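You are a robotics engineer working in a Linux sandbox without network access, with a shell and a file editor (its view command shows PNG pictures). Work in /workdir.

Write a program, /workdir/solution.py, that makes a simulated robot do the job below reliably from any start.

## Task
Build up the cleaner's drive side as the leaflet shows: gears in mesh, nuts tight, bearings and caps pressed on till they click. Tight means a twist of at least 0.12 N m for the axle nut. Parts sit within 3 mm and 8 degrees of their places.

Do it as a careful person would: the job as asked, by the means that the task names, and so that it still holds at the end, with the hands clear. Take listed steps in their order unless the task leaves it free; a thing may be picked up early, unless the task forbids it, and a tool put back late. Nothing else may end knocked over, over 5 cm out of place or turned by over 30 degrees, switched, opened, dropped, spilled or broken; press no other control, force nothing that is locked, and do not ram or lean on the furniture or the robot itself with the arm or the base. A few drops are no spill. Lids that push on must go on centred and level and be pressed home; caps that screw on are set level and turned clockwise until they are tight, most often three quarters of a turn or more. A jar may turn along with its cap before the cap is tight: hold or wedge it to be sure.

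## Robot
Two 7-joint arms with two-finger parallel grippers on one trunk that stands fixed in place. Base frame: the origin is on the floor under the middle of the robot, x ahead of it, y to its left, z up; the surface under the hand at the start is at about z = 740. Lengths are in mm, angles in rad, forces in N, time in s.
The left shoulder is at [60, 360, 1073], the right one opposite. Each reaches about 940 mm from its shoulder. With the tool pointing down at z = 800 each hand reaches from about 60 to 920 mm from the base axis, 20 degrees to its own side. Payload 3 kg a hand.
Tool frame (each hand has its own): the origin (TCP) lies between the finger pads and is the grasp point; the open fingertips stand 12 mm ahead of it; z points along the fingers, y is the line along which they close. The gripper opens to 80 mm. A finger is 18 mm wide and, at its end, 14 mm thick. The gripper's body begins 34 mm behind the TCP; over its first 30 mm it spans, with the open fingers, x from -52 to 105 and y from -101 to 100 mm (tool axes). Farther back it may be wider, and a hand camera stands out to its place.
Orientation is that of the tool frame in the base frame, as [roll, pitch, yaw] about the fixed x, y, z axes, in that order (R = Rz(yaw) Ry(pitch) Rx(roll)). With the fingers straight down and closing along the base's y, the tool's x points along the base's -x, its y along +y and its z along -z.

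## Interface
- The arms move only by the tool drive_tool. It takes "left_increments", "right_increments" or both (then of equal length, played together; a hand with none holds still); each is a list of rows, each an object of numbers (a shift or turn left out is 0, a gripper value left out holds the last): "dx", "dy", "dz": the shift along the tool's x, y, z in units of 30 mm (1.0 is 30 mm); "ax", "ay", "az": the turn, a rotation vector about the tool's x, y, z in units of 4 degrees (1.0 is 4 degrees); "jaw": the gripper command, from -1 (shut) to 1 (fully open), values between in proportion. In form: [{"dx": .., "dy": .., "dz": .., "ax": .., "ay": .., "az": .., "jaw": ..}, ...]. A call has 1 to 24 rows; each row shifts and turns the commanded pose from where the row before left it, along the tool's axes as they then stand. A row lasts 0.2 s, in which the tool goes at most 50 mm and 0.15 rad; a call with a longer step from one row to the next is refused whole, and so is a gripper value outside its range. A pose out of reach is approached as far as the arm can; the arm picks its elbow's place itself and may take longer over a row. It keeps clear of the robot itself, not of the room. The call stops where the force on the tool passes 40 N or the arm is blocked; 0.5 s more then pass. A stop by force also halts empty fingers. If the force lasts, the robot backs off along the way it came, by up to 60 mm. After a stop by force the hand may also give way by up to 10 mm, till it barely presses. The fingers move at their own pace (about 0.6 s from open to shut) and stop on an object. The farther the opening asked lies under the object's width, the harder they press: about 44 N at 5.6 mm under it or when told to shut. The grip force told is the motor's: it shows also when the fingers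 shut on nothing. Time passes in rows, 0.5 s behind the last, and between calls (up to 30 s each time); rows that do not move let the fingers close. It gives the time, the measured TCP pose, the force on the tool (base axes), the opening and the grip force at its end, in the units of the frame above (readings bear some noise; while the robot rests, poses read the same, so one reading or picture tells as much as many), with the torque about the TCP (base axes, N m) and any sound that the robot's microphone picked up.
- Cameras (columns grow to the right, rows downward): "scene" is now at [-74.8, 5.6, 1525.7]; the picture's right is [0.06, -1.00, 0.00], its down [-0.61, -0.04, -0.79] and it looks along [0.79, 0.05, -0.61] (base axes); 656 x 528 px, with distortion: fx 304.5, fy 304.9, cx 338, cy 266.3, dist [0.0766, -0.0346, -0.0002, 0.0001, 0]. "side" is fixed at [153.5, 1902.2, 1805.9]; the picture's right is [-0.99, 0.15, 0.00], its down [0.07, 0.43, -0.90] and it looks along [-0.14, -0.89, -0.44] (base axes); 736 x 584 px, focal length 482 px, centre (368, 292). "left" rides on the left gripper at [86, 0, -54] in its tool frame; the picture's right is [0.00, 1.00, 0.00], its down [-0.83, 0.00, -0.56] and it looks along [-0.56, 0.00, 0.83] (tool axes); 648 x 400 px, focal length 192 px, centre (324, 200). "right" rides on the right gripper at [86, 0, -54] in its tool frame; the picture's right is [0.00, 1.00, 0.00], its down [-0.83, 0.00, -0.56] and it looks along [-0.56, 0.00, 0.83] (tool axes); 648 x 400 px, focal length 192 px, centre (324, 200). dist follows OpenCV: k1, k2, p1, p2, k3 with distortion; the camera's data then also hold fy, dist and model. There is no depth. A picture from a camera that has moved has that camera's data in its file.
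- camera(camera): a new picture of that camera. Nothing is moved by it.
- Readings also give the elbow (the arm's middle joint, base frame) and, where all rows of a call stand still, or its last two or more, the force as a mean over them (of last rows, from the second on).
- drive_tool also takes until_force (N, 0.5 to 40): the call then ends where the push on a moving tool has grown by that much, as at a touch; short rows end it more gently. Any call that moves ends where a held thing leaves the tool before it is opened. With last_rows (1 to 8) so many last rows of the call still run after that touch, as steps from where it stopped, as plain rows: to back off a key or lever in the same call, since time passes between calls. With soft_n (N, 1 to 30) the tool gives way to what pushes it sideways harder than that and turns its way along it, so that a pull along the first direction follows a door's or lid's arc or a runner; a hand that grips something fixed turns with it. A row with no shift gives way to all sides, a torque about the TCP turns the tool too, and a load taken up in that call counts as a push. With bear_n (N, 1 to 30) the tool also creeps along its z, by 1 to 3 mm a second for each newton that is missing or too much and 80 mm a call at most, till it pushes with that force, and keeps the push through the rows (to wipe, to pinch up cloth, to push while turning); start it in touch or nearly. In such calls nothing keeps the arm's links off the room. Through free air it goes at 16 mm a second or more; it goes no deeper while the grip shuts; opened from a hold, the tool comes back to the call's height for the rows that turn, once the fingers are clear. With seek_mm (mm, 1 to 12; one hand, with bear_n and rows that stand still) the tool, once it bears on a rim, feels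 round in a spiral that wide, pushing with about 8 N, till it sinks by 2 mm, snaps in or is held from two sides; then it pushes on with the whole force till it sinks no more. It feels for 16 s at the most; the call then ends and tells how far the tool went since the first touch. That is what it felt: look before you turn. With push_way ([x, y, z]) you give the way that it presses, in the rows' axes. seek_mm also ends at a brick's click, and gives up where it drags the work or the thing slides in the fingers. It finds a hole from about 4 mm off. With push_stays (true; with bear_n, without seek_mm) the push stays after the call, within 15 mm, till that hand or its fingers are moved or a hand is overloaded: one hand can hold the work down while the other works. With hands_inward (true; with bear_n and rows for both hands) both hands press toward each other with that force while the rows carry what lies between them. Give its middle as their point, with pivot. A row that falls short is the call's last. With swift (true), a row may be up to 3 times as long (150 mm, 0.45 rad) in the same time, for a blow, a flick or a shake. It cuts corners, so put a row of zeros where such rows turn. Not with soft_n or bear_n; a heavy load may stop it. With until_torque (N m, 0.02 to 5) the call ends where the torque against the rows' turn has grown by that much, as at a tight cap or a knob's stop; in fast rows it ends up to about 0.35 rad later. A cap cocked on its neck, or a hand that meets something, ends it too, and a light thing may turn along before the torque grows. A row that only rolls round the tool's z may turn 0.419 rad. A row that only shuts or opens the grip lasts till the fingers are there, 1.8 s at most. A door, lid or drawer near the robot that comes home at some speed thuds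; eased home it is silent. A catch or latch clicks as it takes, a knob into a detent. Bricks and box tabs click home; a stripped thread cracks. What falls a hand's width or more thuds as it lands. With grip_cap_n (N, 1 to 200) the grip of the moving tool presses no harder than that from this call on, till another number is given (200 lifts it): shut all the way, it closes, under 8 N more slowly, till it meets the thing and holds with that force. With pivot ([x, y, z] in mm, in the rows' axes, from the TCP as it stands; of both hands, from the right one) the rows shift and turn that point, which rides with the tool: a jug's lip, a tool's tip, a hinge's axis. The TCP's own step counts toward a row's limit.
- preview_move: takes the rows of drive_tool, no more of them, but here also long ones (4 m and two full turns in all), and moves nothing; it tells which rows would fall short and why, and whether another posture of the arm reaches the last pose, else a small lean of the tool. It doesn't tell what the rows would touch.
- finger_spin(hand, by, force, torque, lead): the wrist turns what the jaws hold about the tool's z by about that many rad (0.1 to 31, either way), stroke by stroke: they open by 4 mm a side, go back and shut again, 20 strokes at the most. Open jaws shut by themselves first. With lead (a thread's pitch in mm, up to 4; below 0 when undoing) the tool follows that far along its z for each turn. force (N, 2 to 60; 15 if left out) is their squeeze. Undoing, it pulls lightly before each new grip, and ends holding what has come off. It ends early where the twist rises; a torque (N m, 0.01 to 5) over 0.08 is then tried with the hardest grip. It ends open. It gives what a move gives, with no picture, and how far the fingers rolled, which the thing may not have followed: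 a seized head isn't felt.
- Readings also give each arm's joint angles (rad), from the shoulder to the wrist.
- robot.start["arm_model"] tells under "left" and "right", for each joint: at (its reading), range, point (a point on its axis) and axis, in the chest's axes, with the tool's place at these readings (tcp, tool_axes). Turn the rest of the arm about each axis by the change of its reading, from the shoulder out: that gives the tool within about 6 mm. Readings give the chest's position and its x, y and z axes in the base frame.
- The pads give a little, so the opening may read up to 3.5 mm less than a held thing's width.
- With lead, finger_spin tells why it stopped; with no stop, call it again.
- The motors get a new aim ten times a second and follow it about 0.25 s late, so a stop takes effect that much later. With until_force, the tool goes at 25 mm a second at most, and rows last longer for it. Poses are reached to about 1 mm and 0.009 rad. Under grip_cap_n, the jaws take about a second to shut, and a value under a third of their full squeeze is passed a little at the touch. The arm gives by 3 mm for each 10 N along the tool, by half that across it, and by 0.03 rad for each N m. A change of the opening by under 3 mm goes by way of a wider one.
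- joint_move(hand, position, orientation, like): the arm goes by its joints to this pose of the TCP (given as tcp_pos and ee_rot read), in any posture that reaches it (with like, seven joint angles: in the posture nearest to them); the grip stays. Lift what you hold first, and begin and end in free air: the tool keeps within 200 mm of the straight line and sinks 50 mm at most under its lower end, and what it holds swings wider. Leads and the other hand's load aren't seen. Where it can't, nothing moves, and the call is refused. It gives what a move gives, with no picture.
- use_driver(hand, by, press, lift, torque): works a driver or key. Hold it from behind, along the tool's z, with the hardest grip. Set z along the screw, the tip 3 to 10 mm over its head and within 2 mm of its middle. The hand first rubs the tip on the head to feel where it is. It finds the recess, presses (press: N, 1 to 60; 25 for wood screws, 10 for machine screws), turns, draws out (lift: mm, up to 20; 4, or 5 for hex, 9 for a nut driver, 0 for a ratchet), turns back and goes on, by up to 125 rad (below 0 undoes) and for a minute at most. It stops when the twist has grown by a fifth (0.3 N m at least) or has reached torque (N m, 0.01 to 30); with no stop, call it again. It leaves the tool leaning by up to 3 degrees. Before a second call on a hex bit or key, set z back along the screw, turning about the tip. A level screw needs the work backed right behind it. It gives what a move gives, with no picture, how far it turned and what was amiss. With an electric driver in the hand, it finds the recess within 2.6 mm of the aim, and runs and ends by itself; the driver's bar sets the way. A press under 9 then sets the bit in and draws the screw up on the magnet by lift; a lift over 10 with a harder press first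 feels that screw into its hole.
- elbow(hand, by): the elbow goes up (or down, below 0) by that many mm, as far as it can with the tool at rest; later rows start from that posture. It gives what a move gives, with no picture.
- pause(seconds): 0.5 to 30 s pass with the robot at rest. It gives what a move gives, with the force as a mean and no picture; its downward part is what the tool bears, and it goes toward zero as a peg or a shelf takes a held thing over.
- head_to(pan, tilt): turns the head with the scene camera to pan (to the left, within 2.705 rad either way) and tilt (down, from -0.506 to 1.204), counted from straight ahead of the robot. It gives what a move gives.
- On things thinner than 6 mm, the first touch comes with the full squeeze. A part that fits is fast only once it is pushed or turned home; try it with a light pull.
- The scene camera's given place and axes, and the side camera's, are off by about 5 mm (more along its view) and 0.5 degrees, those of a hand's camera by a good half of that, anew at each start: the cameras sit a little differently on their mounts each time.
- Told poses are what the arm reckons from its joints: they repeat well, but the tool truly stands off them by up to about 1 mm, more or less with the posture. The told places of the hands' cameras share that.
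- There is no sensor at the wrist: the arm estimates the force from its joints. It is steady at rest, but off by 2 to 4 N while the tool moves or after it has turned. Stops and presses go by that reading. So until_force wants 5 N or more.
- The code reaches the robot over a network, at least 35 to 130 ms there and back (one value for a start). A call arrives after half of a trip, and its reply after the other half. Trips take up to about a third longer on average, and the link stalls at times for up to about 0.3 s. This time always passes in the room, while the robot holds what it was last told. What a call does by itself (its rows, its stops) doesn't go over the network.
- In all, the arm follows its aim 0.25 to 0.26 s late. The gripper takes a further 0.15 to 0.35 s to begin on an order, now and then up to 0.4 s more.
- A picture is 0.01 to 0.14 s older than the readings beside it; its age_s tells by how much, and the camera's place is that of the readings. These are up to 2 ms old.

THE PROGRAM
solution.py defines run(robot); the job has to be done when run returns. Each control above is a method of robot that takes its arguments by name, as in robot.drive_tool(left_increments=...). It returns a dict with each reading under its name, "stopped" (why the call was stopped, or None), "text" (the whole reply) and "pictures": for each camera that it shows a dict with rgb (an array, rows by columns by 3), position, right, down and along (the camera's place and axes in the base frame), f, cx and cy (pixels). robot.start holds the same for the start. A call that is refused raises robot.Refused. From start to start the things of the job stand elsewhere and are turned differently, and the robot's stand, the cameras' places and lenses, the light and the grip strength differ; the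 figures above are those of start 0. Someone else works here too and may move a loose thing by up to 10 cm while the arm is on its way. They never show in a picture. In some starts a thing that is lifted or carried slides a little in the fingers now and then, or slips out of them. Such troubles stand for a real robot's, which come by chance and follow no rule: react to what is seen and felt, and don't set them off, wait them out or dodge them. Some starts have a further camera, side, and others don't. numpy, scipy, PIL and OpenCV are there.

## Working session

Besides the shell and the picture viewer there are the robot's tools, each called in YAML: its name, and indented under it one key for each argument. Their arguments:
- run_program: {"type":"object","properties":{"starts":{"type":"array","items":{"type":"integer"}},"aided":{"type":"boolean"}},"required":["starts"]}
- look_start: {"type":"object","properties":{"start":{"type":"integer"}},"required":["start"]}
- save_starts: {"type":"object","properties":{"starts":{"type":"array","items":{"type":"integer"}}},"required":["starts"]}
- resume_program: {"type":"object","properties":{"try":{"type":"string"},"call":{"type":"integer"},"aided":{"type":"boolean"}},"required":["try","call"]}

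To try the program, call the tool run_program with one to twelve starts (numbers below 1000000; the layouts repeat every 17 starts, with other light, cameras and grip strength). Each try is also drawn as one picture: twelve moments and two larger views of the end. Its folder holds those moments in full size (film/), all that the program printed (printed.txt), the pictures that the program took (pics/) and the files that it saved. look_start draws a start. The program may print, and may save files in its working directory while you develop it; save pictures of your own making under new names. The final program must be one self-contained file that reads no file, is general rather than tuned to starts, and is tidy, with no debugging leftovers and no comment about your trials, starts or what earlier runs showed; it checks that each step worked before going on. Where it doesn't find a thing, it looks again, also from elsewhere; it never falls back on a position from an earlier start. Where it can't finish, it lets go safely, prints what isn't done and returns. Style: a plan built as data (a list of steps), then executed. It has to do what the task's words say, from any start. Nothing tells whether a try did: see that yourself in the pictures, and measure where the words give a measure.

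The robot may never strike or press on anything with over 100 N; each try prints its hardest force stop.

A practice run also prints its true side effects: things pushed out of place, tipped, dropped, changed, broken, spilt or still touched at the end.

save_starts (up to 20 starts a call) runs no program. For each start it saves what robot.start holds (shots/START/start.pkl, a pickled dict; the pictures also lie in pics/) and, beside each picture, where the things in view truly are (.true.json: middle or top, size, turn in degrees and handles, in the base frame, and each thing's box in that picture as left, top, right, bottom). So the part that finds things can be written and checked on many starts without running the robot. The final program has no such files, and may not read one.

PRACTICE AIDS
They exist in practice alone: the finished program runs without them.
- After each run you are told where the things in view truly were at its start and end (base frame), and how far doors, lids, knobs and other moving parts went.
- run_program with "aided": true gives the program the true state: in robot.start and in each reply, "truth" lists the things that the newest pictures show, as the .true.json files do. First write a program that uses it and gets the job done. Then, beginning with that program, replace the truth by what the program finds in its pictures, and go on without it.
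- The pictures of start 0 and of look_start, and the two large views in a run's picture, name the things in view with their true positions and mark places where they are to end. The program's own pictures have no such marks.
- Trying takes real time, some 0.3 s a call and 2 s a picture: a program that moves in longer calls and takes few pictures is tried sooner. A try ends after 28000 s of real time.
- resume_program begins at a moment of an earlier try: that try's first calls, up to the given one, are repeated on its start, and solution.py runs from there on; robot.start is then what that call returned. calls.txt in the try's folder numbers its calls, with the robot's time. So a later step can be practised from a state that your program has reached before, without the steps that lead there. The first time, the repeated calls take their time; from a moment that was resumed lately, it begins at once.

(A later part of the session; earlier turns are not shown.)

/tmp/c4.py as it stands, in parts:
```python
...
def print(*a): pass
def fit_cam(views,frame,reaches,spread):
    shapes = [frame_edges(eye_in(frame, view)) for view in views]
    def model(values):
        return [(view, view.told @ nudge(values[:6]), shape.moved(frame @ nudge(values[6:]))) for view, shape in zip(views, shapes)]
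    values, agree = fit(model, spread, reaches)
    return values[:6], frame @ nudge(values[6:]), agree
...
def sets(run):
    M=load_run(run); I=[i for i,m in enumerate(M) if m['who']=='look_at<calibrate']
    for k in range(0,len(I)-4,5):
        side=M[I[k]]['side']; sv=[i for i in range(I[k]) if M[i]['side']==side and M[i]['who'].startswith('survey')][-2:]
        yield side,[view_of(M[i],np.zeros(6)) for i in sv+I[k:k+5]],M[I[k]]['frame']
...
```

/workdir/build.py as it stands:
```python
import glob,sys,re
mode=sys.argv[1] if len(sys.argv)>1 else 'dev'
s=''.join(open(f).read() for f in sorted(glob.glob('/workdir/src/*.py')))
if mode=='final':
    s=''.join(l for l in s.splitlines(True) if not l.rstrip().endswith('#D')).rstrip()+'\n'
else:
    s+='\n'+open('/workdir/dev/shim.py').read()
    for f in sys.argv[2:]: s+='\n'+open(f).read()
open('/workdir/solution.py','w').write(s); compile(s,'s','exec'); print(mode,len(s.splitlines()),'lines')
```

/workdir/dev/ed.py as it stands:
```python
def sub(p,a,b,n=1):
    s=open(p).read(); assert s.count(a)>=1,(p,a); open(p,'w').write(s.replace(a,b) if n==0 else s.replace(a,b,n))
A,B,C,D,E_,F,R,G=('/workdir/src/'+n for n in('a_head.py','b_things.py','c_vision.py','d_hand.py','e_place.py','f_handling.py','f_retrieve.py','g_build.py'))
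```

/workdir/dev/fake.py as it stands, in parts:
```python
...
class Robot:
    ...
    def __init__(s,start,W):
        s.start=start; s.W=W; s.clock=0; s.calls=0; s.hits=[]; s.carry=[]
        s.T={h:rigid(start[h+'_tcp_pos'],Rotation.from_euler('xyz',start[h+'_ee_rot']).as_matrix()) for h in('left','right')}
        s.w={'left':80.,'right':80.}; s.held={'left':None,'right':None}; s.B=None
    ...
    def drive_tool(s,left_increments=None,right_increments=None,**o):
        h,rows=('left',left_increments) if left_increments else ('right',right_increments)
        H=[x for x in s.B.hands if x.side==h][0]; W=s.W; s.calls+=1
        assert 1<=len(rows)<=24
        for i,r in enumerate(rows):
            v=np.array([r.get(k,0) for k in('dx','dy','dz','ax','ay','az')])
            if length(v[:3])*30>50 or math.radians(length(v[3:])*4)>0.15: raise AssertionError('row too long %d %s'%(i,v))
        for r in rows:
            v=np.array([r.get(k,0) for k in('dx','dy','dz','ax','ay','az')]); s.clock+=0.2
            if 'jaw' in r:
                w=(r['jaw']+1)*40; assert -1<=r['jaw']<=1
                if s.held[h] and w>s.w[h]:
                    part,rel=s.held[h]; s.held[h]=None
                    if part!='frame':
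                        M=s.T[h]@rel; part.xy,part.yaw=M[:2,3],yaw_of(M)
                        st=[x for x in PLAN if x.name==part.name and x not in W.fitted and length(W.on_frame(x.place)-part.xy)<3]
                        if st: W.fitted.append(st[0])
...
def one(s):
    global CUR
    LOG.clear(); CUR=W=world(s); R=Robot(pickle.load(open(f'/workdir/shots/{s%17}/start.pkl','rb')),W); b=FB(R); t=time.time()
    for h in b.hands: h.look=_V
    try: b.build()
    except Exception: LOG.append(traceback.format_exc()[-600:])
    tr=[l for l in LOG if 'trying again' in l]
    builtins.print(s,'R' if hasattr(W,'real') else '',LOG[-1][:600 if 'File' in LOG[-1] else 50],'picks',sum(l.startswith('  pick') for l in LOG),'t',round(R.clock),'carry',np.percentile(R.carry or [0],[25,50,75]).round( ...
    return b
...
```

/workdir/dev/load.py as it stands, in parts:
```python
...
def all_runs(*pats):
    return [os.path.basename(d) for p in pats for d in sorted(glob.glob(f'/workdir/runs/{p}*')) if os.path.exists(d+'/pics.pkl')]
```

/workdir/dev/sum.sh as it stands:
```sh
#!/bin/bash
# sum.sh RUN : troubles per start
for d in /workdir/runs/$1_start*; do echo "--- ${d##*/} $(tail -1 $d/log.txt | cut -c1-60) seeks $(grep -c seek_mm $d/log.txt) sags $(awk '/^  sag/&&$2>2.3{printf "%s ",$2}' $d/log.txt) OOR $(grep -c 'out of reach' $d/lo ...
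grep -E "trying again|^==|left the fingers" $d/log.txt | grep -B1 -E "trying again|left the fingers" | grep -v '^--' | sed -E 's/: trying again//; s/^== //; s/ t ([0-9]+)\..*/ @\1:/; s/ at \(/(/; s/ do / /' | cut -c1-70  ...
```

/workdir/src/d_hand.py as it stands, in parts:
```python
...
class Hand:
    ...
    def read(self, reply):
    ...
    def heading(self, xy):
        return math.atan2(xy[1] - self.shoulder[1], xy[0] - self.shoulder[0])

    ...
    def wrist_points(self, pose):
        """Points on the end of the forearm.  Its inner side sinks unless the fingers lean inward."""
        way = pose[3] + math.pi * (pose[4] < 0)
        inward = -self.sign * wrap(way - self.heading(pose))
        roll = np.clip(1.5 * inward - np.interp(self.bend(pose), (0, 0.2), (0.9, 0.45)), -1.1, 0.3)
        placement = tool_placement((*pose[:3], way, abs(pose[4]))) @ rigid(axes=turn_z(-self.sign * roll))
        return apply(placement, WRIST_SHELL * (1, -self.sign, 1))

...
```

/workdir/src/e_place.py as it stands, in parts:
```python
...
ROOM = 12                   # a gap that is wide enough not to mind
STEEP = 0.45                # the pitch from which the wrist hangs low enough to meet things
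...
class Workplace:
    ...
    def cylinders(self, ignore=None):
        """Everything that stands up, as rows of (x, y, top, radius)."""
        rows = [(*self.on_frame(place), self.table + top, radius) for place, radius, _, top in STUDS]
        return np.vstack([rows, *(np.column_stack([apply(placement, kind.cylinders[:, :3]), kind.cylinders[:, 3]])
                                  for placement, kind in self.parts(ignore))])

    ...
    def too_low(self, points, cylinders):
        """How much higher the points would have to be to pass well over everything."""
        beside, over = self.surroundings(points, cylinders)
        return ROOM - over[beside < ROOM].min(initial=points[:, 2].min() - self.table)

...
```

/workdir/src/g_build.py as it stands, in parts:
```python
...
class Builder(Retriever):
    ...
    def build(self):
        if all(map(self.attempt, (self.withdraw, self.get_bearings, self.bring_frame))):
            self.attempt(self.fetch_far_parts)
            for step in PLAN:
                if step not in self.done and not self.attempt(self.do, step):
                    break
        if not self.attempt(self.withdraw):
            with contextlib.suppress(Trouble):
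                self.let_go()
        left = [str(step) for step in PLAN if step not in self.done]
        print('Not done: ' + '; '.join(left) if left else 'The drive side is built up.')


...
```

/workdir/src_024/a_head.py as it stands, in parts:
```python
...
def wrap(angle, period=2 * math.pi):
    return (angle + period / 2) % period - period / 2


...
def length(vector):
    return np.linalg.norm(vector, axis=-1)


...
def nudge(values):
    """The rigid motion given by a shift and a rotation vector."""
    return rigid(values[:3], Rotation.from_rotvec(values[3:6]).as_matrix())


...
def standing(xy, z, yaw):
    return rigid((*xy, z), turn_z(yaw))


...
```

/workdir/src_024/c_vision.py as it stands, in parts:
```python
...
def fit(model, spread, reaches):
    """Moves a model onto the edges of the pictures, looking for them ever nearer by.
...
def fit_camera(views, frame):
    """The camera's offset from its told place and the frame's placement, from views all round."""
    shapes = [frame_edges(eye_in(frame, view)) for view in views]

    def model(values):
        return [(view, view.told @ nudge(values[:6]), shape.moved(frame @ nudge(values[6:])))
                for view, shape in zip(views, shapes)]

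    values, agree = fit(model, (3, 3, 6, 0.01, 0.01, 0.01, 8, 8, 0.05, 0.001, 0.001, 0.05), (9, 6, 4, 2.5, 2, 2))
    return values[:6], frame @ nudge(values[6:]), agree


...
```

View /workdir/pics/a.png

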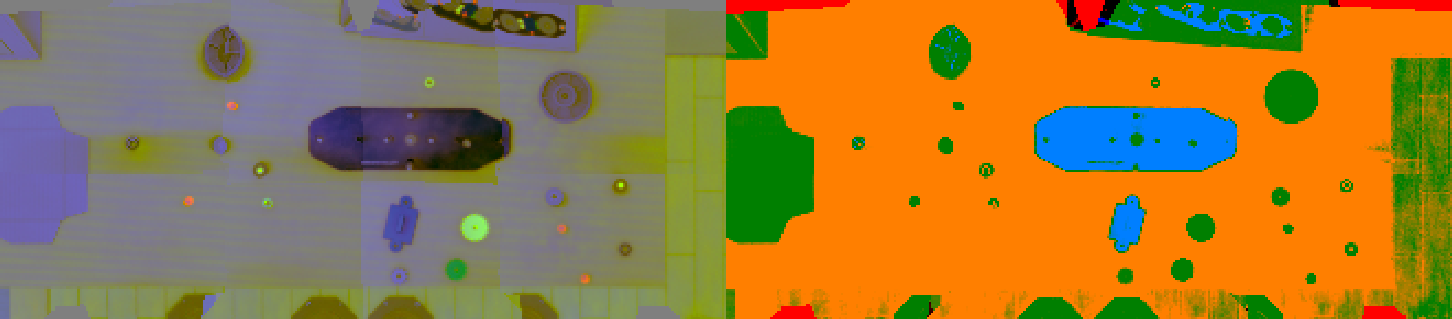

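```bash
cd /workdir; cat > /tmp/c7.py <<'EOF'
exec(open('/tmp/c4.py').read().split("if __name__")[0])
rng=np.random.default_rng(1); res={}
SCH={'old':(9,6,4,2.5,2,2),'a':(14,12,9,9,6,6,4,2.5,2,2),'b':(20,16,12,9,9,6,6,4,4,2.5,2,2,2)}
for run in all_runs('024','023_start30[0-2]'):
    for side,V,fr in list(sets(run))[-2:]:
        c0,f0,a0=max([fit_cam(V,fr@standing((0,0),0,a),SCH['b'],S) for a in (0,math.pi)],key=lambda r:r[2])
        told=[v.told@nudge(c0) for v in V]
        for k in range(3):
            e=np.append(rng.normal(0,(5,5,7)),rng.normal(0,0.008,3))
            for v,t in zip(V,told): v.told=t@np.linalg.inv(nudge(e))
            g=f0@standing(rng.normal(0,3.5,2),0,rng.normal(0,0.03))
            for n,R in SCH.items():
                c,f,a=fit_cam(V,g,R,S); res.setdefault(n,[]).append((length(c[:3]-e[:3]),a/a0))
for n,r in res.items():
    r=np.array(r); builtins.print(n,len(r),'bad',(r[:,0]>0.6).sum(),np.percentile(r[:,0],[50,90,100]),np.sort(r[:,1])[:6])
EOF
time python3 /tmp/c7.py
```

```text
old 54 bad 16 [ 0.11 10.92 16.62] [0.29 0.32 0.34 0.38 0.44 0.53]
a 54 bad 0 [0.05 0.11 0.14] [1. 1. 1. 1. 1. 1.]
b 54 bad 0 [0.05 0.11 0.14] [0.99 1.   1.   1.   1.   1.  ]
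real	1m22.887s
user	1m24.395s
sys	0m0.748s
```

```bash
cd /workdir; python3 - <<'EOF'
exec(open('/workdir/dev/ed.py').read())
sub(C,"""    values, agree = fit(model, (3, 3, 6, 0.01, 0.01, 0.01, 8, 8, 0.05, 0.001, 0.001, 0.05), (9, 6, 4, 2.5, 2, 2))
""","""    values, agree = fit(model, (3, 3, 6, 0.01, 0.01, 0.01, 8, 8, 0.05, 0.001, 0.001, 0.05),
                        (18, 14, 12, 9, 9, 6, 6, 4, 2.5, 2, 2))
""")
p='/workdir/dev/fake.py'
sub(p,"        for r in rows:\n            v=np.array([r.get(k,0) for k in('dx','dy','dz','ax','ay','az')]); s.clock+=0.2","""        if 'until_force' in o and abs(H.pose[4])>STEEP and W.frame is not None:
            s.wr.append((round(math.degrees(H.pose[4])),round(-H.sign*math.degrees(wrap(H.pose[3]-H.heading(H.pose),math.pi))),round(ROOM-W.too_low(H.wrist_points(H.pose),W.cylinders()))))
        for r in rows:
            v=np.array([r.get(k,0) for k in('dx','dy','dz','ax','ay','az')]); s.clock+=0.2""")
sub(p,"s.carry=[]","s.carry=[]; s.wr=[]")
sub(p,"round(time.time()-t),flush","round(time.time()-t),'wrist',[w for w in R.wr if w[2]<25],flush")
EOF
(timeout 560 python3 dev/fake.py 'range(0,9)' > /tmp/f1.txt) & (timeout 560 python3 dev/fake.py 'range(9,17)' > /tmp/f2.txt); wait; cat /tmp/f1.txt /tmp/f2.txt | sed 's/The drive side is built up./ok/; s/carry \[[^]]*\]//'; grep -h "^  frame \[" runs/024*/log.txt | awk '{print $NF}' | sort | uniq -c | awk '{printf "%s:%s ",$2,$1}'
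```

```text
0 R ok picks 24 t 804  hits 0 [] [] 11 wrist [(-35, -7, 14)]
1 R ok picks 24 t 804  hits 0 [] [] 11 wrist [(-35, 4, 21)]
2 R ok picks 23 t 800  hits 1 [('bad put', 'small gear', array([ 560.  , -100.  ,  742.09]))] [] 10 wrist [(-44, -3, 14)]
3 R ok picks 24 t 808  hits 0 [] [] 11 wrist []
4 R ok picks 21 t 757  hits 0 [] [] 9 wrist []
5 R ok picks 27 t 935  hits 0 [] [] 13 wrist []
6 R ok picks 23 t 813  hits 0 [] [] 11 wrist []
7 R ok picks 21 t 763  hits 0 [] [] 9 wrist []
8 R ok picks 26 t 868  hits 1 [('bad put', 'cover', array([ 600.  , -120.  ,  746.32]))] [] 13 wrist [(-44, -18, 17), (-40, 17, 13), (-44, 10, 12)]
9 R ok picks 21 t 781  hits 0 [] [] 9 wrist []
10 R ok picks 22 t 783  hits 0 [] [] 10 wrist [(-35, 3, 13)]
11 R ok picks 21 t 773  hits 0 [] [] 9 wrist [(-44, -3, 14), (-44, -7, 19)]
12 R ok picks 25 t 847  hits 0 [] [] 10 wrist []
13 R ok picks 21 t 777  hits 1 [('bad put', 'wheel', array([670.  , 370.  , 744.78]))] [] 9 wrist []
14 R ok picks 25 t 854  hits 0 [] [] 12 wrist [(-35, 0, 24)]
15 R ok picks 23 t 786  hits 1 [('bad put', 'wheel', array([620.  , 130.  , 744.78]))] [] 10 wrist [(-35, -4, 18)]
16 R ok picks 23 t 824  hits 0 [] [] 11 wrist []
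0.71:2 0.73:4 0.75:3 0.76:4 0.77:1 0.78:4 0.79:4 0.8:13 0.81:9 0.82:10 0.83:5 0.84:7 0.85:3 0.86:1 0.87:5 0.88:7 0.89:2 0.9:7 0.91:1 0.92:3 0.94:2 0.96:1 0.97:2 0.98:1 0.99:3 1.0:24 
```

```bash
cd /workdir; python3 build.py dev
```

```text
dev 2119 lines
```

run_program:
  starts: [427,433,436,438,440,441]

```text
start 427: the program ran to its end; ended at 1278 s after 536 calls; force stops 0; side effects: none; picture: runs/025_start427/film.png
truly, at the start (base frame, mm): cleaner side frame middle [783.0, -32.0, 776.0], turned -92.0 degrees; white pinion middle [700.0, 221.0, 746.0], turned 93.0 degrees; large idler gear middle [615.0, -269.0, 746.0], turned 47.0 degrees; small idler gear middle [894.0, 84.0, 746.0], turned 85.0 degrees; axle spacer middle [713.0, 292.0, 744.0], turned 16.0 degrees; drive wheel middle [927.0, 300.0, 761.0], turned -131.0 degrees; bumper roller middle [618.0, 364.0, 749.0], turned -52.0 degrees; axle spacer middle [798.0, -276.0, 744.0], turned -139.0 degrees; drive wheel middle [634.0, -386.0, 761.0], turned 16.0 degrees; bumper roller middle [620.0, -147.0, 749.0], turned 121.0 degrees; gear cover middle [593.0, 11.0, 751.0], turned -33.0 degrees; sealed bearing middle [666.0, 110.0, 744.0], turned -79.0 degrees; axle nut middle [669.0, 167.0, 747.0], turned -149.0 degrees; sealed bearing middle [726.0, -282.0, 744.0], turned -118.0 degrees; axle nut middle [809.0, -451.0, 747.0], turned -31.0 degrees; push cap middle [682.0, -198.0, 746.0], turned -29.0 degrees
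truly, at the end (base frame, mm): cleaner side frame middle [731.0, -65.0, 776.0], turned -92.0 degrees; white pinion middle [731.0, -70.0, 765.0], turned 88.0 degrees; large idler gear middle [733.0, -30.0, 765.0], turned 61.0 degrees; small idler gear middle [730.0, -105.0, 765.0], turned 120.0 degrees; drive wheel middle [735.0, 25.0, 780.0], turned -153.0 degrees; bumper roller middle [738.0, 98.0, 763.0], turned -144.0 degrees; drive wheel middle [728.0, -156.0, 780.0], turned 14.0 degrees; bumper roller middle [725.0, -228.0, 763.0], turned -141.0 degrees; gear cover middle [731.0, -70.0, 787.0], turned -93.0 degrees; sealed bearing middle [735.0, 25.0, 800.0], turned -22.0 degrees; axle nut middle [735.0, 25.0, 812.0], turned 44.0 degrees; sealed bearing middle [728.0, -156.0, 800.0], turned -122.0 degrees; axle nut middle [728.0, -156.0, 812.0], turned 111.0 degrees; push cap middle [690.0, -68.0, 792.0], turned -22.0 degrees; push cap middle [773.0, -72.0, 791.0], turned 55.0 degrees; push cap middle [725.0, -228.0, 779.0], turned -139.0 degrees
truly, parts that move: white spares box right lid wing turns from 90 (shut) to 0 (open) degrees: 0 at the start, 0 to 0 on the way, 0 at the end
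The drive side is built up.

start 433: the program ran to its end; ended at 1321 s after 555 calls; force stops 0; side effects: none; picture: runs/025_start433/film.png
truly, at the start (base frame, mm): cleaner side frame middle [774.0, 55.0, 776.0], turned -89.0 degrees; white pinion middle [659.0, 80.0, 746.0], turned 131.0 degrees; large idler gear middle [654.0, 163.0, 746.0], turned 173.0 degrees; small idler gear middle [767.0, 296.0, 746.0], turned -105.0 degrees; axle spacer middle [597.0, 26.0, 744.0], turned -44.0 degrees; drive wheel middle [912.0, 428.0, 761.0], turned -148.0 degrees; bumper roller middle [644.0, 302.0, 749.0], turned 167.0 degrees; axle spacer middle [693.0, -278.0, 744.0], turned 158.0 degrees; drive wheel middle [810.0, -230.0, 761.0], turned -90.0 degrees; bumper roller middle [854.0, -324.0, 749.0], turned 11.0 degrees; gear cover middle [895.0, -84.0, 751.0], turned -180.0 degrees; sealed bearing middle [643.0, 234.0, 744.0], turned 37.0 degrees; axle nut middle [628.0, 376.0, 747.0], turned 117.0 degrees; sealed bearing middle [698.0, -340.0, 744.0], turned -119.0 degrees; axle nut middle [634.0, -219.0, 747.0], turned 119.0 degrees; push cap middle [688.0, -227.0, 746.0], turned -174.0 degrees
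truly, at the end (base frame, mm): cleaner side frame middle [724.0, 75.0, 776.0], turned -89.0 degrees; white pinion middle [724.0, 70.0, 765.0], turned 91.0 degrees; large idler gear middle [723.0, 110.0, 765.0], turned 172.0 degrees; small idler gear middle [724.0, 35.0, 765.0], turned -122.0 degrees; axle spacer middle [722.0, 166.0, 755.0], turned -42.0 degrees; drive wheel middle [722.0, 166.0, 780.0], turned -149.0 degrees; bumper roller middle [721.0, 238.0, 763.0], turned 78.0 degrees; axle spacer middle [726.0, -16.0, 755.0], turned 162.0 degrees; drive wheel middle [725.0, -16.0, 780.0], turned -118.0 degrees; bumper roller middle [727.0, -88.0, 763.0], turned 132.0 degrees; gear cover middle [724.0, 69.0, 787.0], turned -89.0 degrees; sealed bearing middle [722.0, 166.0, 800.0], turned 36.0 degrees; axle nut middle [722.0, 166.0, 812.0], turned -99.0 degrees; sealed bearing middle [725.0, -16.0, 800.0], turned -158.0 degrees; axle nut middle [725.0, -16.0, 812.0], turned -138.0 degrees; push cap middle [727.0, -88.0, 779.0], turned 117.0 degrees
The drive side is built up.

start 436: the program ran to its end; ended at 1213 s after 474 calls; force stops 0; side effects: none; picture: runs/025_start436/film.png
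truly, at the start (base frame, mm): cleaner side frame middle [735.0, -28.0, 776.0], turned 174.0 degrees; white pinion middle [931.0, 216.0, 746.0], turned 54.0 degrees; large idler gear middle [661.0, -190.0, 746.0], turned -73.0 degrees; small idler gear middle [811.0, 259.0, 746.0], turned 122.0 degrees; axle spacer middle [816.0, 327.0, 744.0], turned 44.0 degrees; drive wheel middle [646.0, 513.0, 761.0], turned -4.0 degrees; bumper roller middle [639.0, 299.0, 749.0], turned 32.0 degrees; axle spacer middle [814.0, -161.0, 744.0], turned 98.0 degrees; drive wheel middle [818.0, -238.0, 761.0], turned 180.0 degrees; bumper roller middle [644.0, -273.0, 749.0], turned -51.0 degrees; gear cover middle [676.0, 155.0, 751.0], turned 107.0 degrees; sealed bearing middle [734.0, 264.0, 744.0], turned -145.0 degrees; axle nut middle [811.0, 119.0, 747.0], turned 107.0 degrees; sealed bearing middle [726.0, -221.0, 744.0], turned -108.0 degrees; axle nut middle [558.0, -325.0, 747.0], turned -7.0 degrees; push cap middle [709.0, -334.0, 746.0], turned 51.0 degrees
truly, at the end (base frame, mm): cleaner side frame middle [673.0, -29.0, 776.0], turned 139.0 degrees; white pinion middle [670.0, -26.0, 765.0], turned 18.0 degrees; large idler gear middle [700.0, -53.0, 765.0], turned -106.0 degrees; small idler gear middle [643.0, -3.0, 765.0], turned -8.0 degrees; drive wheel middle [605.0, 30.0, 780.0], turned 3.0 degrees; bumper roller middle [551.0, 78.0, 763.0], turned -10.0 degrees; drive wheel middle [741.0, -89.0, 780.0], turned -174.0 degrees; bumper roller middle [795.0, -137.0, 763.0], turned 88.0 degrees; gear cover middle [670.0, -26.0, 787.0], turned 139.0 degrees; sealed bearing middle [605.0, 30.0, 800.0], turned -148.0 degrees; axle nut middle [605.0, 31.0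, 812.0], turned -112.0 degrees; sealed bearing middle [741.0, -89.0, 800.0], turned -68.0 degrees; axle nut middle [741.0, -89.0, 812.0], turned 116.0 degrees; push cap middle [796.0, -137.0, 779.0], turned -11.0 degrees; push cap middle [697.0, 5.0, 792.0], turned 61.0 degrees; push cap middle [642.0, -58.0, 792.0], turned 129.0 degrees
The drive side is built up.

start 438: the program ran to its end; ended at 1196 s after 480 calls; force stops 0; side effects: none; picture: runs/025_start438/film.png
truly, at the start (base frame, mm): cleaner side frame middle [770.0, 15.0, 776.0], turned -90.0 degrees; white pinion middle [879.0, -81.0, 746.0], turned -67.0 degrees; large idler gear middle [609.0, -65.0, 746.0], turned -113.0 degrees; small idler gear middle [645.0, 212.0, 746.0], turned -131.0 degrees; axle spacer middle [581.0, 56.0, 744.0], turned -45.0 degrees; drive wheel middle [955.0, 360.0, 761.0], turned -97.0 degrees; bumper roller middle [604.0, 133.0, 749.0], turned 45.0 degrees; axle spacer middle [615.0, -169.0, 744.0], turned -102.0 degrees; drive wheel middle [793.0, -417.0, 761.0], turned -156.0 degrees; bumper roller middle [726.0, -240.0, 749.0], turned 109.0 degrees; gear cover middle [786.0, 375.0, 751.0], turned -121.0 degrees; sealed bearing middle [755.0, 273.0, 744.0], turned 113.0 degrees; axle nut middle [627.0, 27.0, 747.0], turned 103.0 degrees; sealed bearing middle [602.0, -233.0, 744.0], turned 43.0 degrees; axle nut middle [784.0, -264.0, 747.0], turned -111.0 degrees; push cap middle [670.0, -150.0, 746.0], turned -162.0 degrees
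truly, at the end (base frame, mm): cleaner side frame middle [714.0, 56.0, 776.0], turned -90.0 degrees; large idler gear middle [714.0, 91.0, 765.0], turned -66.0 degrees; small idler gear middle [714.0, 15.0, 765.0], turned 100.0 degrees; drive wheel middle [714.0, 147.0, 780.0], turned -102.0 degrees; bumper roller middle [714.0, 219.0, 763.0], turned -46.0 degrees; drive wheel middle [713.0, -35.0, 780.0], turned -148.0 degrees; bumper roller middle [714.0, -107.0, 763.0], turned -162.0 degrees; gear cover middle [714.0, 51.0, 787.0], turned -90.0 degrees; sealed bearing middle [714.0, 147.0, 800.0], turned 106.0 degrees; axle nut middle [714.0, 147.0, 812.0], turned -113.0 degrees; sealed bearing middle [713.0, -35.0, 800.0], turned 14.0 degrees; axle nut middle [713.0, -35.0, 812.0], turned 36.0 degrees; push cap middle [713.0, -107.0, 779.0], turned -113.0 degrees; push cap middle [714.0, 219.0, 780.0], turned 27.0 degrees; push cap middle [672.0, 51.0, 791.0], turned -1.0 degrees; push cap middle [756.0, 51.0, 792.0], turned -11.0 degrees
truly, parts that move: white spares box lid flap turns from 90 (shut) to 0 (open) degrees: 0 at the start, 0 to 0 on the way, 0 at the end
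The drive side is built up.

start 440: the program ran to its end; ended at 1286 s after 505 calls; force stops 0; side effects: none; picture: runs/025_start440/film.png
truly, at the start (base frame, mm): cleaner side frame middle [795.0, -82.0, 776.0], turned -90.0 degrees; white pinion middle [545.0, -65.0, 746.0], turned 33.0 degrees; large idler gear middle [635.0, -206.0, 746.0], turned -112.0 degrees; small idler gear middle [557.0, -172.0, 746.0], turned -172.0 degrees; axle spacer middle [680.0, 176.0, 744.0], turned -32.0 degrees; drive wheel middle [944.0, 253.0, 761.0], turned 66.0 degrees; bumper roller middle [783.0, 262.0, 749.0], turned 33.0 degrees; axle spacer middle [901.0, -121.0, 744.0], turned 132.0 degrees; drive wheel middle [872.0, -370.0, 761.0], turned -61.0 degrees; bumper roller middle [691.0, -348.0, 749.0], turned 100.0 degrees; gear cover middle [642.0, -68.0, 751.0], turned -103.0 degrees; sealed bearing middle [786.0, 420.0, 744.0], turned -37.0 degrees; axle nut middle [740.0, 187.0, 747.0], turned -4.0 degrees; sealed bearing middle [595.0, -479.0, 744.0], turned 66.0 degrees; axle nut middle [713.0, -469.0, 747.0], turned 41.0 degrees; push cap middle [540.0, -405.0, 746.0], turned 71.0 degrees
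truly, at the end (base frame, mm): cleaner side frame middle [730.0, -81.0, 776.0], turned -92.0 degrees; large idler gear middle [731.0, -45.0, 765.0], turned -64.0 degrees; small idler gear middle [729.0, -121.0, 765.0], turned -145.0 degrees; drive wheel middle [733.0, 10.0, 780.0], turned 57.0 degrees; bumper roller middle [735.0, 82.0, 763.0], turned -78.0 degrees; drive wheel middle [727.0, -172.0, 780.0], turned -51.0 degrees; bumper roller middle [725.0, -244.0, 763.0], turned -171.0 degrees; gear cover middle [730.0, -86.0, 787.0], turned -92.0 degrees; sealed bearing middle [733.0, 10.0, 800.0], turned 31.0 degrees; axle nut middle [733.0, 10.0, 812.0], turned 169.0 degrees; sealed bearing middle [727.0, -172.0, 800.0], turned 65.0 degrees; axle nut middle [727.0, -172.0, 812.0], turned -180.0 degrees; push cap middle [688.0, -85.0, 792.0], turned 63.0 degrees; push cap middle [735.0, 82.0, 779.0], turned -36.0 degrees; push cap middle [725.0, -244.0, 779.0], turned 155.0 degrees; push cap middle [772.0, -87.0, 791.0], turned 11.0 degrees
truly, parts that move: white spares box lid flap turns from 90 (shut) to 0 (open) degrees: 0 at the start, 0 to 0 on the way, 0 at the end; white spares box right lid wing turns from 90 (shut) to 0 (open) degrees: 0 at the start, 0 to 0 on the way, 0 at the end; white spares box left lid wing turns from 90 (shut) to 0 (open) degrees: 0 at the start, 0 to 0 on the way, 0 at the end
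The drive side is built up.

start 441: the program ran to its end; ended at 1409 s after 616 calls; force stops 0; side effects: none; picture: runs/025_start441/film.png
truly, at the start (base frame, mm): cleaner side frame middle [770.0, 65.0, 776.0], turned -90.0 degrees; white pinion middle [599.0, 149.0, 746.0], turned -1.0 degrees; large idler gear middle [639.0, -255.0, 746.0], turned 83.0 degrees; small idler gear middle [606.0, 350.0, 746.0], turned 68.0 degrees; axle spacer middle [710.0, 297.0, 744.0], turned -134.0 degrees; drive wheel middle [824.0, 356.0, 761.0], turned -90.0 degrees; bumper roller middle [725.0, 348.0, 749.0], turned 65.0 degrees; axle spacer middle [632.0, -51.0, 744.0], turned -25.0 degrees; drive wheel middle [791.0, -210.0, 761.0], turned -145.0 degrees; bumper roller middle [572.0, -140.0, 749.0], turned -126.0 degrees; gear cover middle [902.0, 155.0, 751.0], turned 157.0 degrees; sealed bearing middle [885.0, 465.0, 744.0], turned -162.0 degrees; axle nut middle [706.0, 434.0, 747.0], turned 118.0 degrees; sealed bearing middle [865.0, -78.0, 744.0], turned 63.0 degrees; axle nut middle [627.0, -347.0, 747.0], turned 81.0 degrees; push cap middle [830.0, -308.0, 746.0], turned -60.0 degrees
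truly, at the end (base frame, mm): cleaner side frame middle [729.0, 83.0, 776.0], turned -91.0 degrees; white pinion middle [729.0, 78.0, 765.0], turned -30.0 degrees; large idler gear middle [730.0, 119.0, 765.0], turned -30.0 degrees; small idler gear middle [728.0, 43.0, 765.0], turned -83.0 degrees; drive wheel middle [731.0, 174.0, 780.0], turned -87.0 degrees; bumper roller middle [725.0, 348.0, 749.0], turned 65.0 degrees; drive wheel middle [727.0, -7.0, 780.0], turned -146.0 degrees; bumper roller middle [572.0, -140.0, 749.0], turned -126.0 degrees; gear cover middle [902.0, 155.0, 751.0], turned 157.0 degrees; sealed bearing middle [959.0, 505.0, 744.0], turned -166.0 degrees; axle nut middle [706.0, 434.0, 747.0], turned 118.0 degrees; sealed bearing middle [727.0, -7.0, 800.0], turned 135.0 degrees; axle nut middle [627.0, -347.0, 747.0], turned 81.0 degrees; push cap middle [830.0, -308.0, 746.0], turned -60.0 degrees; push cap middle [928.0, 322.0, 746.0], turned 86.0 degrees; push cap middle [805.0, -350.0, 746.0], turned -57.0 degrees
truly, parts that move: white spares box lid flap turns from 90 (shut) to 0 (open) degrees: 0 at the start, 0 to 0 on the way, 0 at the end
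Not done: bearing at (-90.9, 0); nut at (90.9, 0); nut at (-90.9, 0); roller at (163, 0); roller at (-163, 0);
```

```bash
cd /workdir; ls; bash dev/sum.sh 025 | tail -80
```

```text
all_truth.txt
build.py
dev
pics
runs
shots
solution.py
src
src_022
src_023
src_024
src_old
start0
Run 021: spoilt by a too-long row in fly (fixed); 4 of 8 "simulator could not run" (cause unknown) -> use <=6 starts a call
dev/fake.py 'range(a,b)': offline kinematic stand-in (s<17 real layouts, else random); run it after every change to motion/planning
dev/inj.py + dev/drop1.py: drop injection (python3 build.py dev dev/inj.py dev/drop1.py; aided)
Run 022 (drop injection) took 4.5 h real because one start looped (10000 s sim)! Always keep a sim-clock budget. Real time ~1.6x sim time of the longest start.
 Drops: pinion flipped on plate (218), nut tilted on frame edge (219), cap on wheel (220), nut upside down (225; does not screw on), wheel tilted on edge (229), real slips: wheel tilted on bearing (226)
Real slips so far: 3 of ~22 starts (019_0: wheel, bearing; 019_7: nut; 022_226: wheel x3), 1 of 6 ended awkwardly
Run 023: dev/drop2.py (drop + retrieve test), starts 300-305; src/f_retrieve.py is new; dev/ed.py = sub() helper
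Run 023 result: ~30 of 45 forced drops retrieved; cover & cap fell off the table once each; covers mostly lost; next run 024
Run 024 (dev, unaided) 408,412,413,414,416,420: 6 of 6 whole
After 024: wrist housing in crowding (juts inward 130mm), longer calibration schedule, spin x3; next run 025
--- 025_start427 The drive side is built up. seeks 7 sags 5.0 3.75  OOR 0 stops 0
10 wheel(-90.9, 0) @522: the wheel slipped from the fingers 
--- 025_start433 The drive side is built up. seeks 5 sags 4.5  OOR 0 stops 0
3 fetch_far_parts @239: the wheel slipped from the fingers 
--- 025_start436 The drive side is built up. seeks 5 sags  OOR 0 stops 0
17 cover(5, 0) @1033: the cover is not where it was 
--- 025_start438 The drive side is built up. seeks 8 sags  OOR 0 stops 0
--- 025_start440 The drive side is built up. seeks 13 sags 3.5 6.75  OOR 0 stops 0
--- 025_start441 Not done: bearing at (-90.9, 0); nut at (90.9, 0); nut at (- seeks 2 sags  OOR 0 stops 0
3 fetch_far_parts @209: the bearing did not come between the fingers 4 fetch_far_parts @288: there is no room to take the bearing 5 fetch_far_parts @292: there is no room to take the bearing 6 fetch_far_parts @333: there is no room to take the bearing 7 fetch_far_parts @390: there is no room to take the bearing 8 fetch_far_parts @449: there is no room to take the bearing 9 fetch_far_parts @513: there is no room to take the bearing 10 fetch_far_parts @570: there is no room to take the bearing 11 fetch_far_parts @631: there is no room to take the bearing 12 fetch_far_parts @688: there is no room to take the bearing 21 bearing(-90.9, 0) @984: there is no room to take the bearing 22 bearing(-90.
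```

```bash
cd /workdir; wc -l src/*.py; cat src/a_head.py src/b_things.py
```

```text
    98 src/a_head.py
   156 src/b_things.py
   533 src/c_vision.py
   298 src/d_hand.py
   154 src/e_place.py
   435 src/f_handling.py
    98 src/f_retrieve.py
   303 src/g_build.py
  2075 total
"""Builds up the drive side of the cleaner as its leaflet shows.

Lengths are in mm and angles in rad.  Heights of parts and pins count from the table.
A hand's pose is (x, y, z, yaw, pitch): at yaw 0 and pitch 0 the fingers point down and the
camera is on the robot's side; a positive pitch leans the fingers away from the camera.
"""
import contextlib
import copy
import functools
import itertools
import math
import re
from dataclasses import dataclass

import cv2
import numpy as np
from scipy.ndimage import gaussian_filter, gaussian_filter1d, maximum_filter
from scipy.spatial import ConvexHull
from scipy.spatial.distance import cdist
from scipy.spatial.transform import Rotation


def turn_z(angle):
    c, s = math.cos(angle), math.sin(angle)
    return np.array([[c, -s, 0], [s, c, 0], [0, 0, 1]])


def turn_y(angle):
    c, s = math.cos(angle), math.sin(angle)
    return np.array([[c, 0, s], [0, 1, 0], [-s, 0, c]])


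def tool_axes(pose):
    return turn_z(pose[3]) @ turn_y(math.pi - pose[4])


def wrap(angle, period=2 * math.pi):
    return (angle + period / 2) % period - period / 2


def unit(angle):
    return np.stack([np.cos(angle), np.sin(angle)], -1)


def length(vector):
    return np.linalg.norm(vector, axis=-1)


def rigid(position=(0, 0, 0), axes=np.eye(3)):
    matrix = np.eye(4)
    matrix[:3, :3], matrix[:3, 3] = axes, position
    return matrix


def nudge(values):
    """The rigid motion given by a shift and a rotation vector."""
    return rigid(values[:3], Rotation.from_rotvec(values[3:6]).as_matrix())


def shift_and_turn(motion):
    return np.append(motion[:3, 3], Rotation.from_matrix(motion[:3, :3]).as_rotvec())


def standing(xy, z, yaw):
    return rigid((*xy, z), turn_z(yaw))


def yaw_of(placement):
    return math.atan2(placement[1, 0], placement[0, 0])


def apply(matrix, points):
    return points @ matrix[:3, :3].T + matrix[:3, 3]


def at_height(xy, z):
    return np.concatenate([xy, np.broadcast_to(z, np.shape(xy)[:-1])[..., None]], -1)


def rims(place, radius, foot, top):
    """Points round the foot and the top of an upright cylinder."""
    return np.vstack([at_height(place + radius * unit(np.linspace(0, 2 * math.pi, 8 + round(radius))), z)
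                      for z in (foot, top)])


def grid(*spans):
    return np.stack(np.meshgrid(*spans, indexing='ij'), -1).astype(float)


def cheapest(options, default=None):
    """The option whose first entry, its cost, is the lowest."""
    return min(options, key=lambda option: option[0], default=default)


def ramp(value, low, high):
    return np.clip((value - low) / (high - low), 0, 1)


# ------------------------------------------------------------------ the things of the job

@dataclass(frozen=True)
class Kind:
    count: int
    colour: str
    radius: float
    height: float
    grip_width: float
    grip_low: float         # height of the fingertips over its foot when it is gripped
    face: float             # height of the face by which it is recognised
    teeth: int = 0
    zones: tuple = ()       # (inner radius, outer radius, look or number of teeth) on that face
    rings: tuple = ()       # (radius, height) of its sharp circular edges
    bulk: tuple = ()        # (x, y, top, radius) of cylinders that hold it, if one will not do
    fold: int = 0           # how many turns fit its place; 0 if any does
    stack: tuple = ()       # (radius, foot, top) of its true shape, if that is not the same both ways up

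    @property
    def core(self):
        """The radius within which no other part can stand."""
        return self.radius - 3 if self.zones else 24

    @property
    def cylinders(self):
        return np.array(self.bulk or [(0, 0, self.height, self.radius)], float)

    @property
    def hull(self):
        return np.vstack([rims((x, y), radius, 0, top) for x, y, top, radius in self.cylinders])

    @property
    def solids(self):
        """Its shape, as cylinders: (place, radius, foot, top)."""
        return ([((0, 0), *step) for step in self.stack]
                or [((x, y), radius - (2 if self.teeth else 0.5), 0, top) for x, y, top, radius in self.cylinders])

    def holds(self, points, margin):
        """Which of the points, given in its own axes, lie in it or within the margin of it."""
        return np.any([(length(points[..., :2] - place) < radius + margin)
                       & (abs(points[..., 2] - (foot + top) / 2) < (top - foot) / 2 + margin)
                       for place, radius, foot, top in self.solids], 0)


KINDS = {
    'spacer': Kind(2, 'brass', 9, 8, 17.5, 1.5, 8,
                   zones=((5, 6.3, 'round'), (8.2, 9.5, 'round'), (6.3, 8.3, 'brass'), (11, 15, 'wood')),
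                   rings=((8.7, 8), (5.9, 8))),
    'pinion': Kind(1, 'grey', 17.5, 12, 33, 2, 12, 12,
                   zones=((3.5, 5.5, 'round'), (6.5, 11, 'white'), (13, 16, 12), (20, 24, 'wood')),
                   rings=((11.8, 12), (4.8, 12)), fold=6),
    'small gear': Kind(1, 'green', 22.5, 12, 43.5, 2, 12, 16,
                       zones=((3.5, 5.5, 'round'), (6, 10, 'green'), (12, 16, 'green'), (25, 29, 'wood')),
                       rings=((16.7, 12), (12.8, 12), (5.4, 12)), fold=16),
    'large gear': Kind(1, 'brass', 27.5, 12, 53.5, 2, 12, 20,
                       zones=((3.5, 5.5, 'round'), (6, 14, 'brass'), (16, 21, 'brass'), (30, 34, 'wood')),
                       rings=((21.7, 12), (17.8, 12), (5.4, 12)), fold=20),
    'wheel': Kind(2, 'grey', 46, 43, 38, 35, 33, 24,
                  zones=((20, 45, 'grey'), (39.5, 40.5, 'round'), (45, 46.5, 'round'), (49, 56, 'wood')),
                  rings=((45.7, 33), (40, 33), (18.7, 43), (13.6, 43)),
                  bulk=((0, 0, 33, 46), (0, 0, 43, 19)), fold=24,
                  stack=((30, 0, 12), (15, 12, 19), (45.7, 19, 33), (18.7, 33, 43))),
    'bearing': Kind(2, 'grey', 13, 8, 25.5, 2, 8,
                    zones=((6, 12, 'grey'), (7.5, 10.5, 'round'), (12.2, 13.5, 'round'), (15, 19, 'wood')),
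                    rings=((12.8, 8), (10.6, 8), (7.1, 8), (5.5, 8))),
    'nut': Kind(2, 'black', 14, 15, 26.5, 3, 15,
                zones=((3.8, 6.2, 'round'), (7.5, 12, 'grey'), (8.5, 10.5, 'plain'), (12.8, 14, 'round'),
                       (16, 20, 'wood')),
                rings=((13, 15), (5.7, 15), (4.2, 15), (5.7, 0), (4.2, 0)),
                stack=((7, 0, 4.5), (13, 4.5, 15))),
    'roller': Kind(2, 'grey', 16.5, 18, 32, 5, 18,
                   zones=((3.8, 5.2, 'round'), (8, 15, 'white'), (9, 13, 'plain'), (15.2, 16.5, 'round'),
                          (19, 24, 'wood')),
                   rings=((15.8, 18), (4.4, 18))),
    'cover': Kind(1, 'blue', 54, 22, 9, 10, 8, fold=2,
                  bulk=(*((x, y, 8, 15) for x in (-20, 0, 20) for y in (-15, 15)), (42, 0, 8, 12), (-42, 0, 8, 12),
                        *((x, 0, 22, 7) for x in (-12, 0, 12)))),
    'cap': Kind(4, 'red', 8.5, 12, 15.5, 2.5, 12,
                zones=((0, 7, 'red'), (7.4, 8.6, 'round'), (11, 16, 'wood')),
                rings=((8, 12),)),
}

# The frame's own axes: u along it, toward the small gear, and v across it.
FRAME_OUTLINE = np.array([(180.6, -29.7), (180.6, 29.7), (125.2, 57.5), (-125.2, 57.5),
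                          (-180.6, 29.7), (-180.6, -29.7), (-125.2, -57.5), (125.2, -57.5)])
PLATE_FOOT, PLATE_TOP = 4, 11
RIB_TOP, RIB_INSET, RIB_INSIDE = 15, 2.3, 48
AXLES = (90.9, 0), (-90.9, 0)
SMALL_PIN, SHAFT, LARGE_PIN = (40.45, 0), (5, 0), (-35.45, 0)
ROLLER_PINS = (163, 0), (-163, 0)
POSTS = (5, 42), (5, -42)
# What stands on the plate, as cylinders: (place, radius, foot, top).
STUDS = [(place, *step) for places, steps in (
    (AXLES, ((4.9, 11, 64), (3.8, 64, 72))),
    ((SMALL_PIN, LARGE_PIN), ((9, 11, 19), (3.9, 19, 33.5))),
    ((SHAFT,), ((11, 11, 19), (3.7, 19, 33.5))),
    (ROLLER_PINS, ((4, 13, 32), (3, 32, 39))),
    (POSTS, ((7.2, 11, 36), (4, 36, 44.5), (3, 44.5, 51))),
) for place in places for step in steps]
POST_RADIUS, PIN_RADIUS, BOSS_TOP, AXLE_TOP = 7.2, 3.9, 19, 72

COVER_OUTLINE = np.array([(32, -26.7), (32, 26.7), (-32, 26.7), (-32, -26.7)])
COVER_EAR, COVER_EAR_RADIUS, COVER_HOLE_RADIUS = 42, 11.5, 4.5
COVER_HANDLE = np.array([(16.5, -4.5), (16.5, 4.5), (-16.5, 4.5), (-16.5, -4.5)])


def outside_by(outline, points):
    """How far the points lie outside a convex outline."""
    along = np.roll(outline, -1, 0) - outline
    normals = along[:, ::-1] * (1, -1) / length(along)[:, None]
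    return (points @ normals.T - (outline * normals).sum(1)).max(-1)


def frame_corners(frame):
    return apply(frame, at_height(FRAME_OUTLINE, 0))[:, :2]


def outside_frame(points):
    return outside_by(FRAME_OUTLINE, points)


def outside_cover(points):
    return np.minimum(outside_by(COVER_OUTLINE, points), length(abs(points) - (COVER_EAR, 0)) - COVER_EAR_RADIUS)


# ------------------------------------------------------------------ the plan

@dataclass(frozen=True)
class Step:
    name: str
    place: tuple            # in the frame's axes
    entry: float            # height of the part's foot where it meets its pin,
    let_go: float           # where the fingers leave it
    seat: float             # and where it is home
    turn: float = 0.0       # of a tooth, or of the cover's ears, from the frame's long axis
    finish: str = ''

    def __str__(self):
        return f'{self.name} at {self.place}'


PLAN = [
    *(Step('spacer', axle, 72, 30, 11) for axle in AXLES),
    Step('pinion', SHAFT, 34, 19, 19),
    Step('small gear', SMALL_PIN, 34, 19, 19, turn=math.pi / 16),
    Step('large gear', LARGE_PIN, 34, 19, 19, turn=math.pi / 20),
    *(Step('wheel', axle, 72, 18.5, 18.5) for axle in AXLES),
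    *(Step('bearing', axle, 72, 61.5, 56, finish='press') for axle in AXLES),
    *(Step('nut', axle, 72, 70, 64, finish='tighten') for axle in AXLES),
    *(Step('roller', pin, 39, 13, 13) for pin in ROLLER_PINS),
    Step('cover', SHAFT, 51, 36, 36, turn=math.pi / 2),
    *(Step('cap', pin, 39, 35, 32, finish='press') for pin in ROLLER_PINS),
    *(Step('cap', post, 51, 47, 44.5, finish='press') for post in POSTS),
]
```

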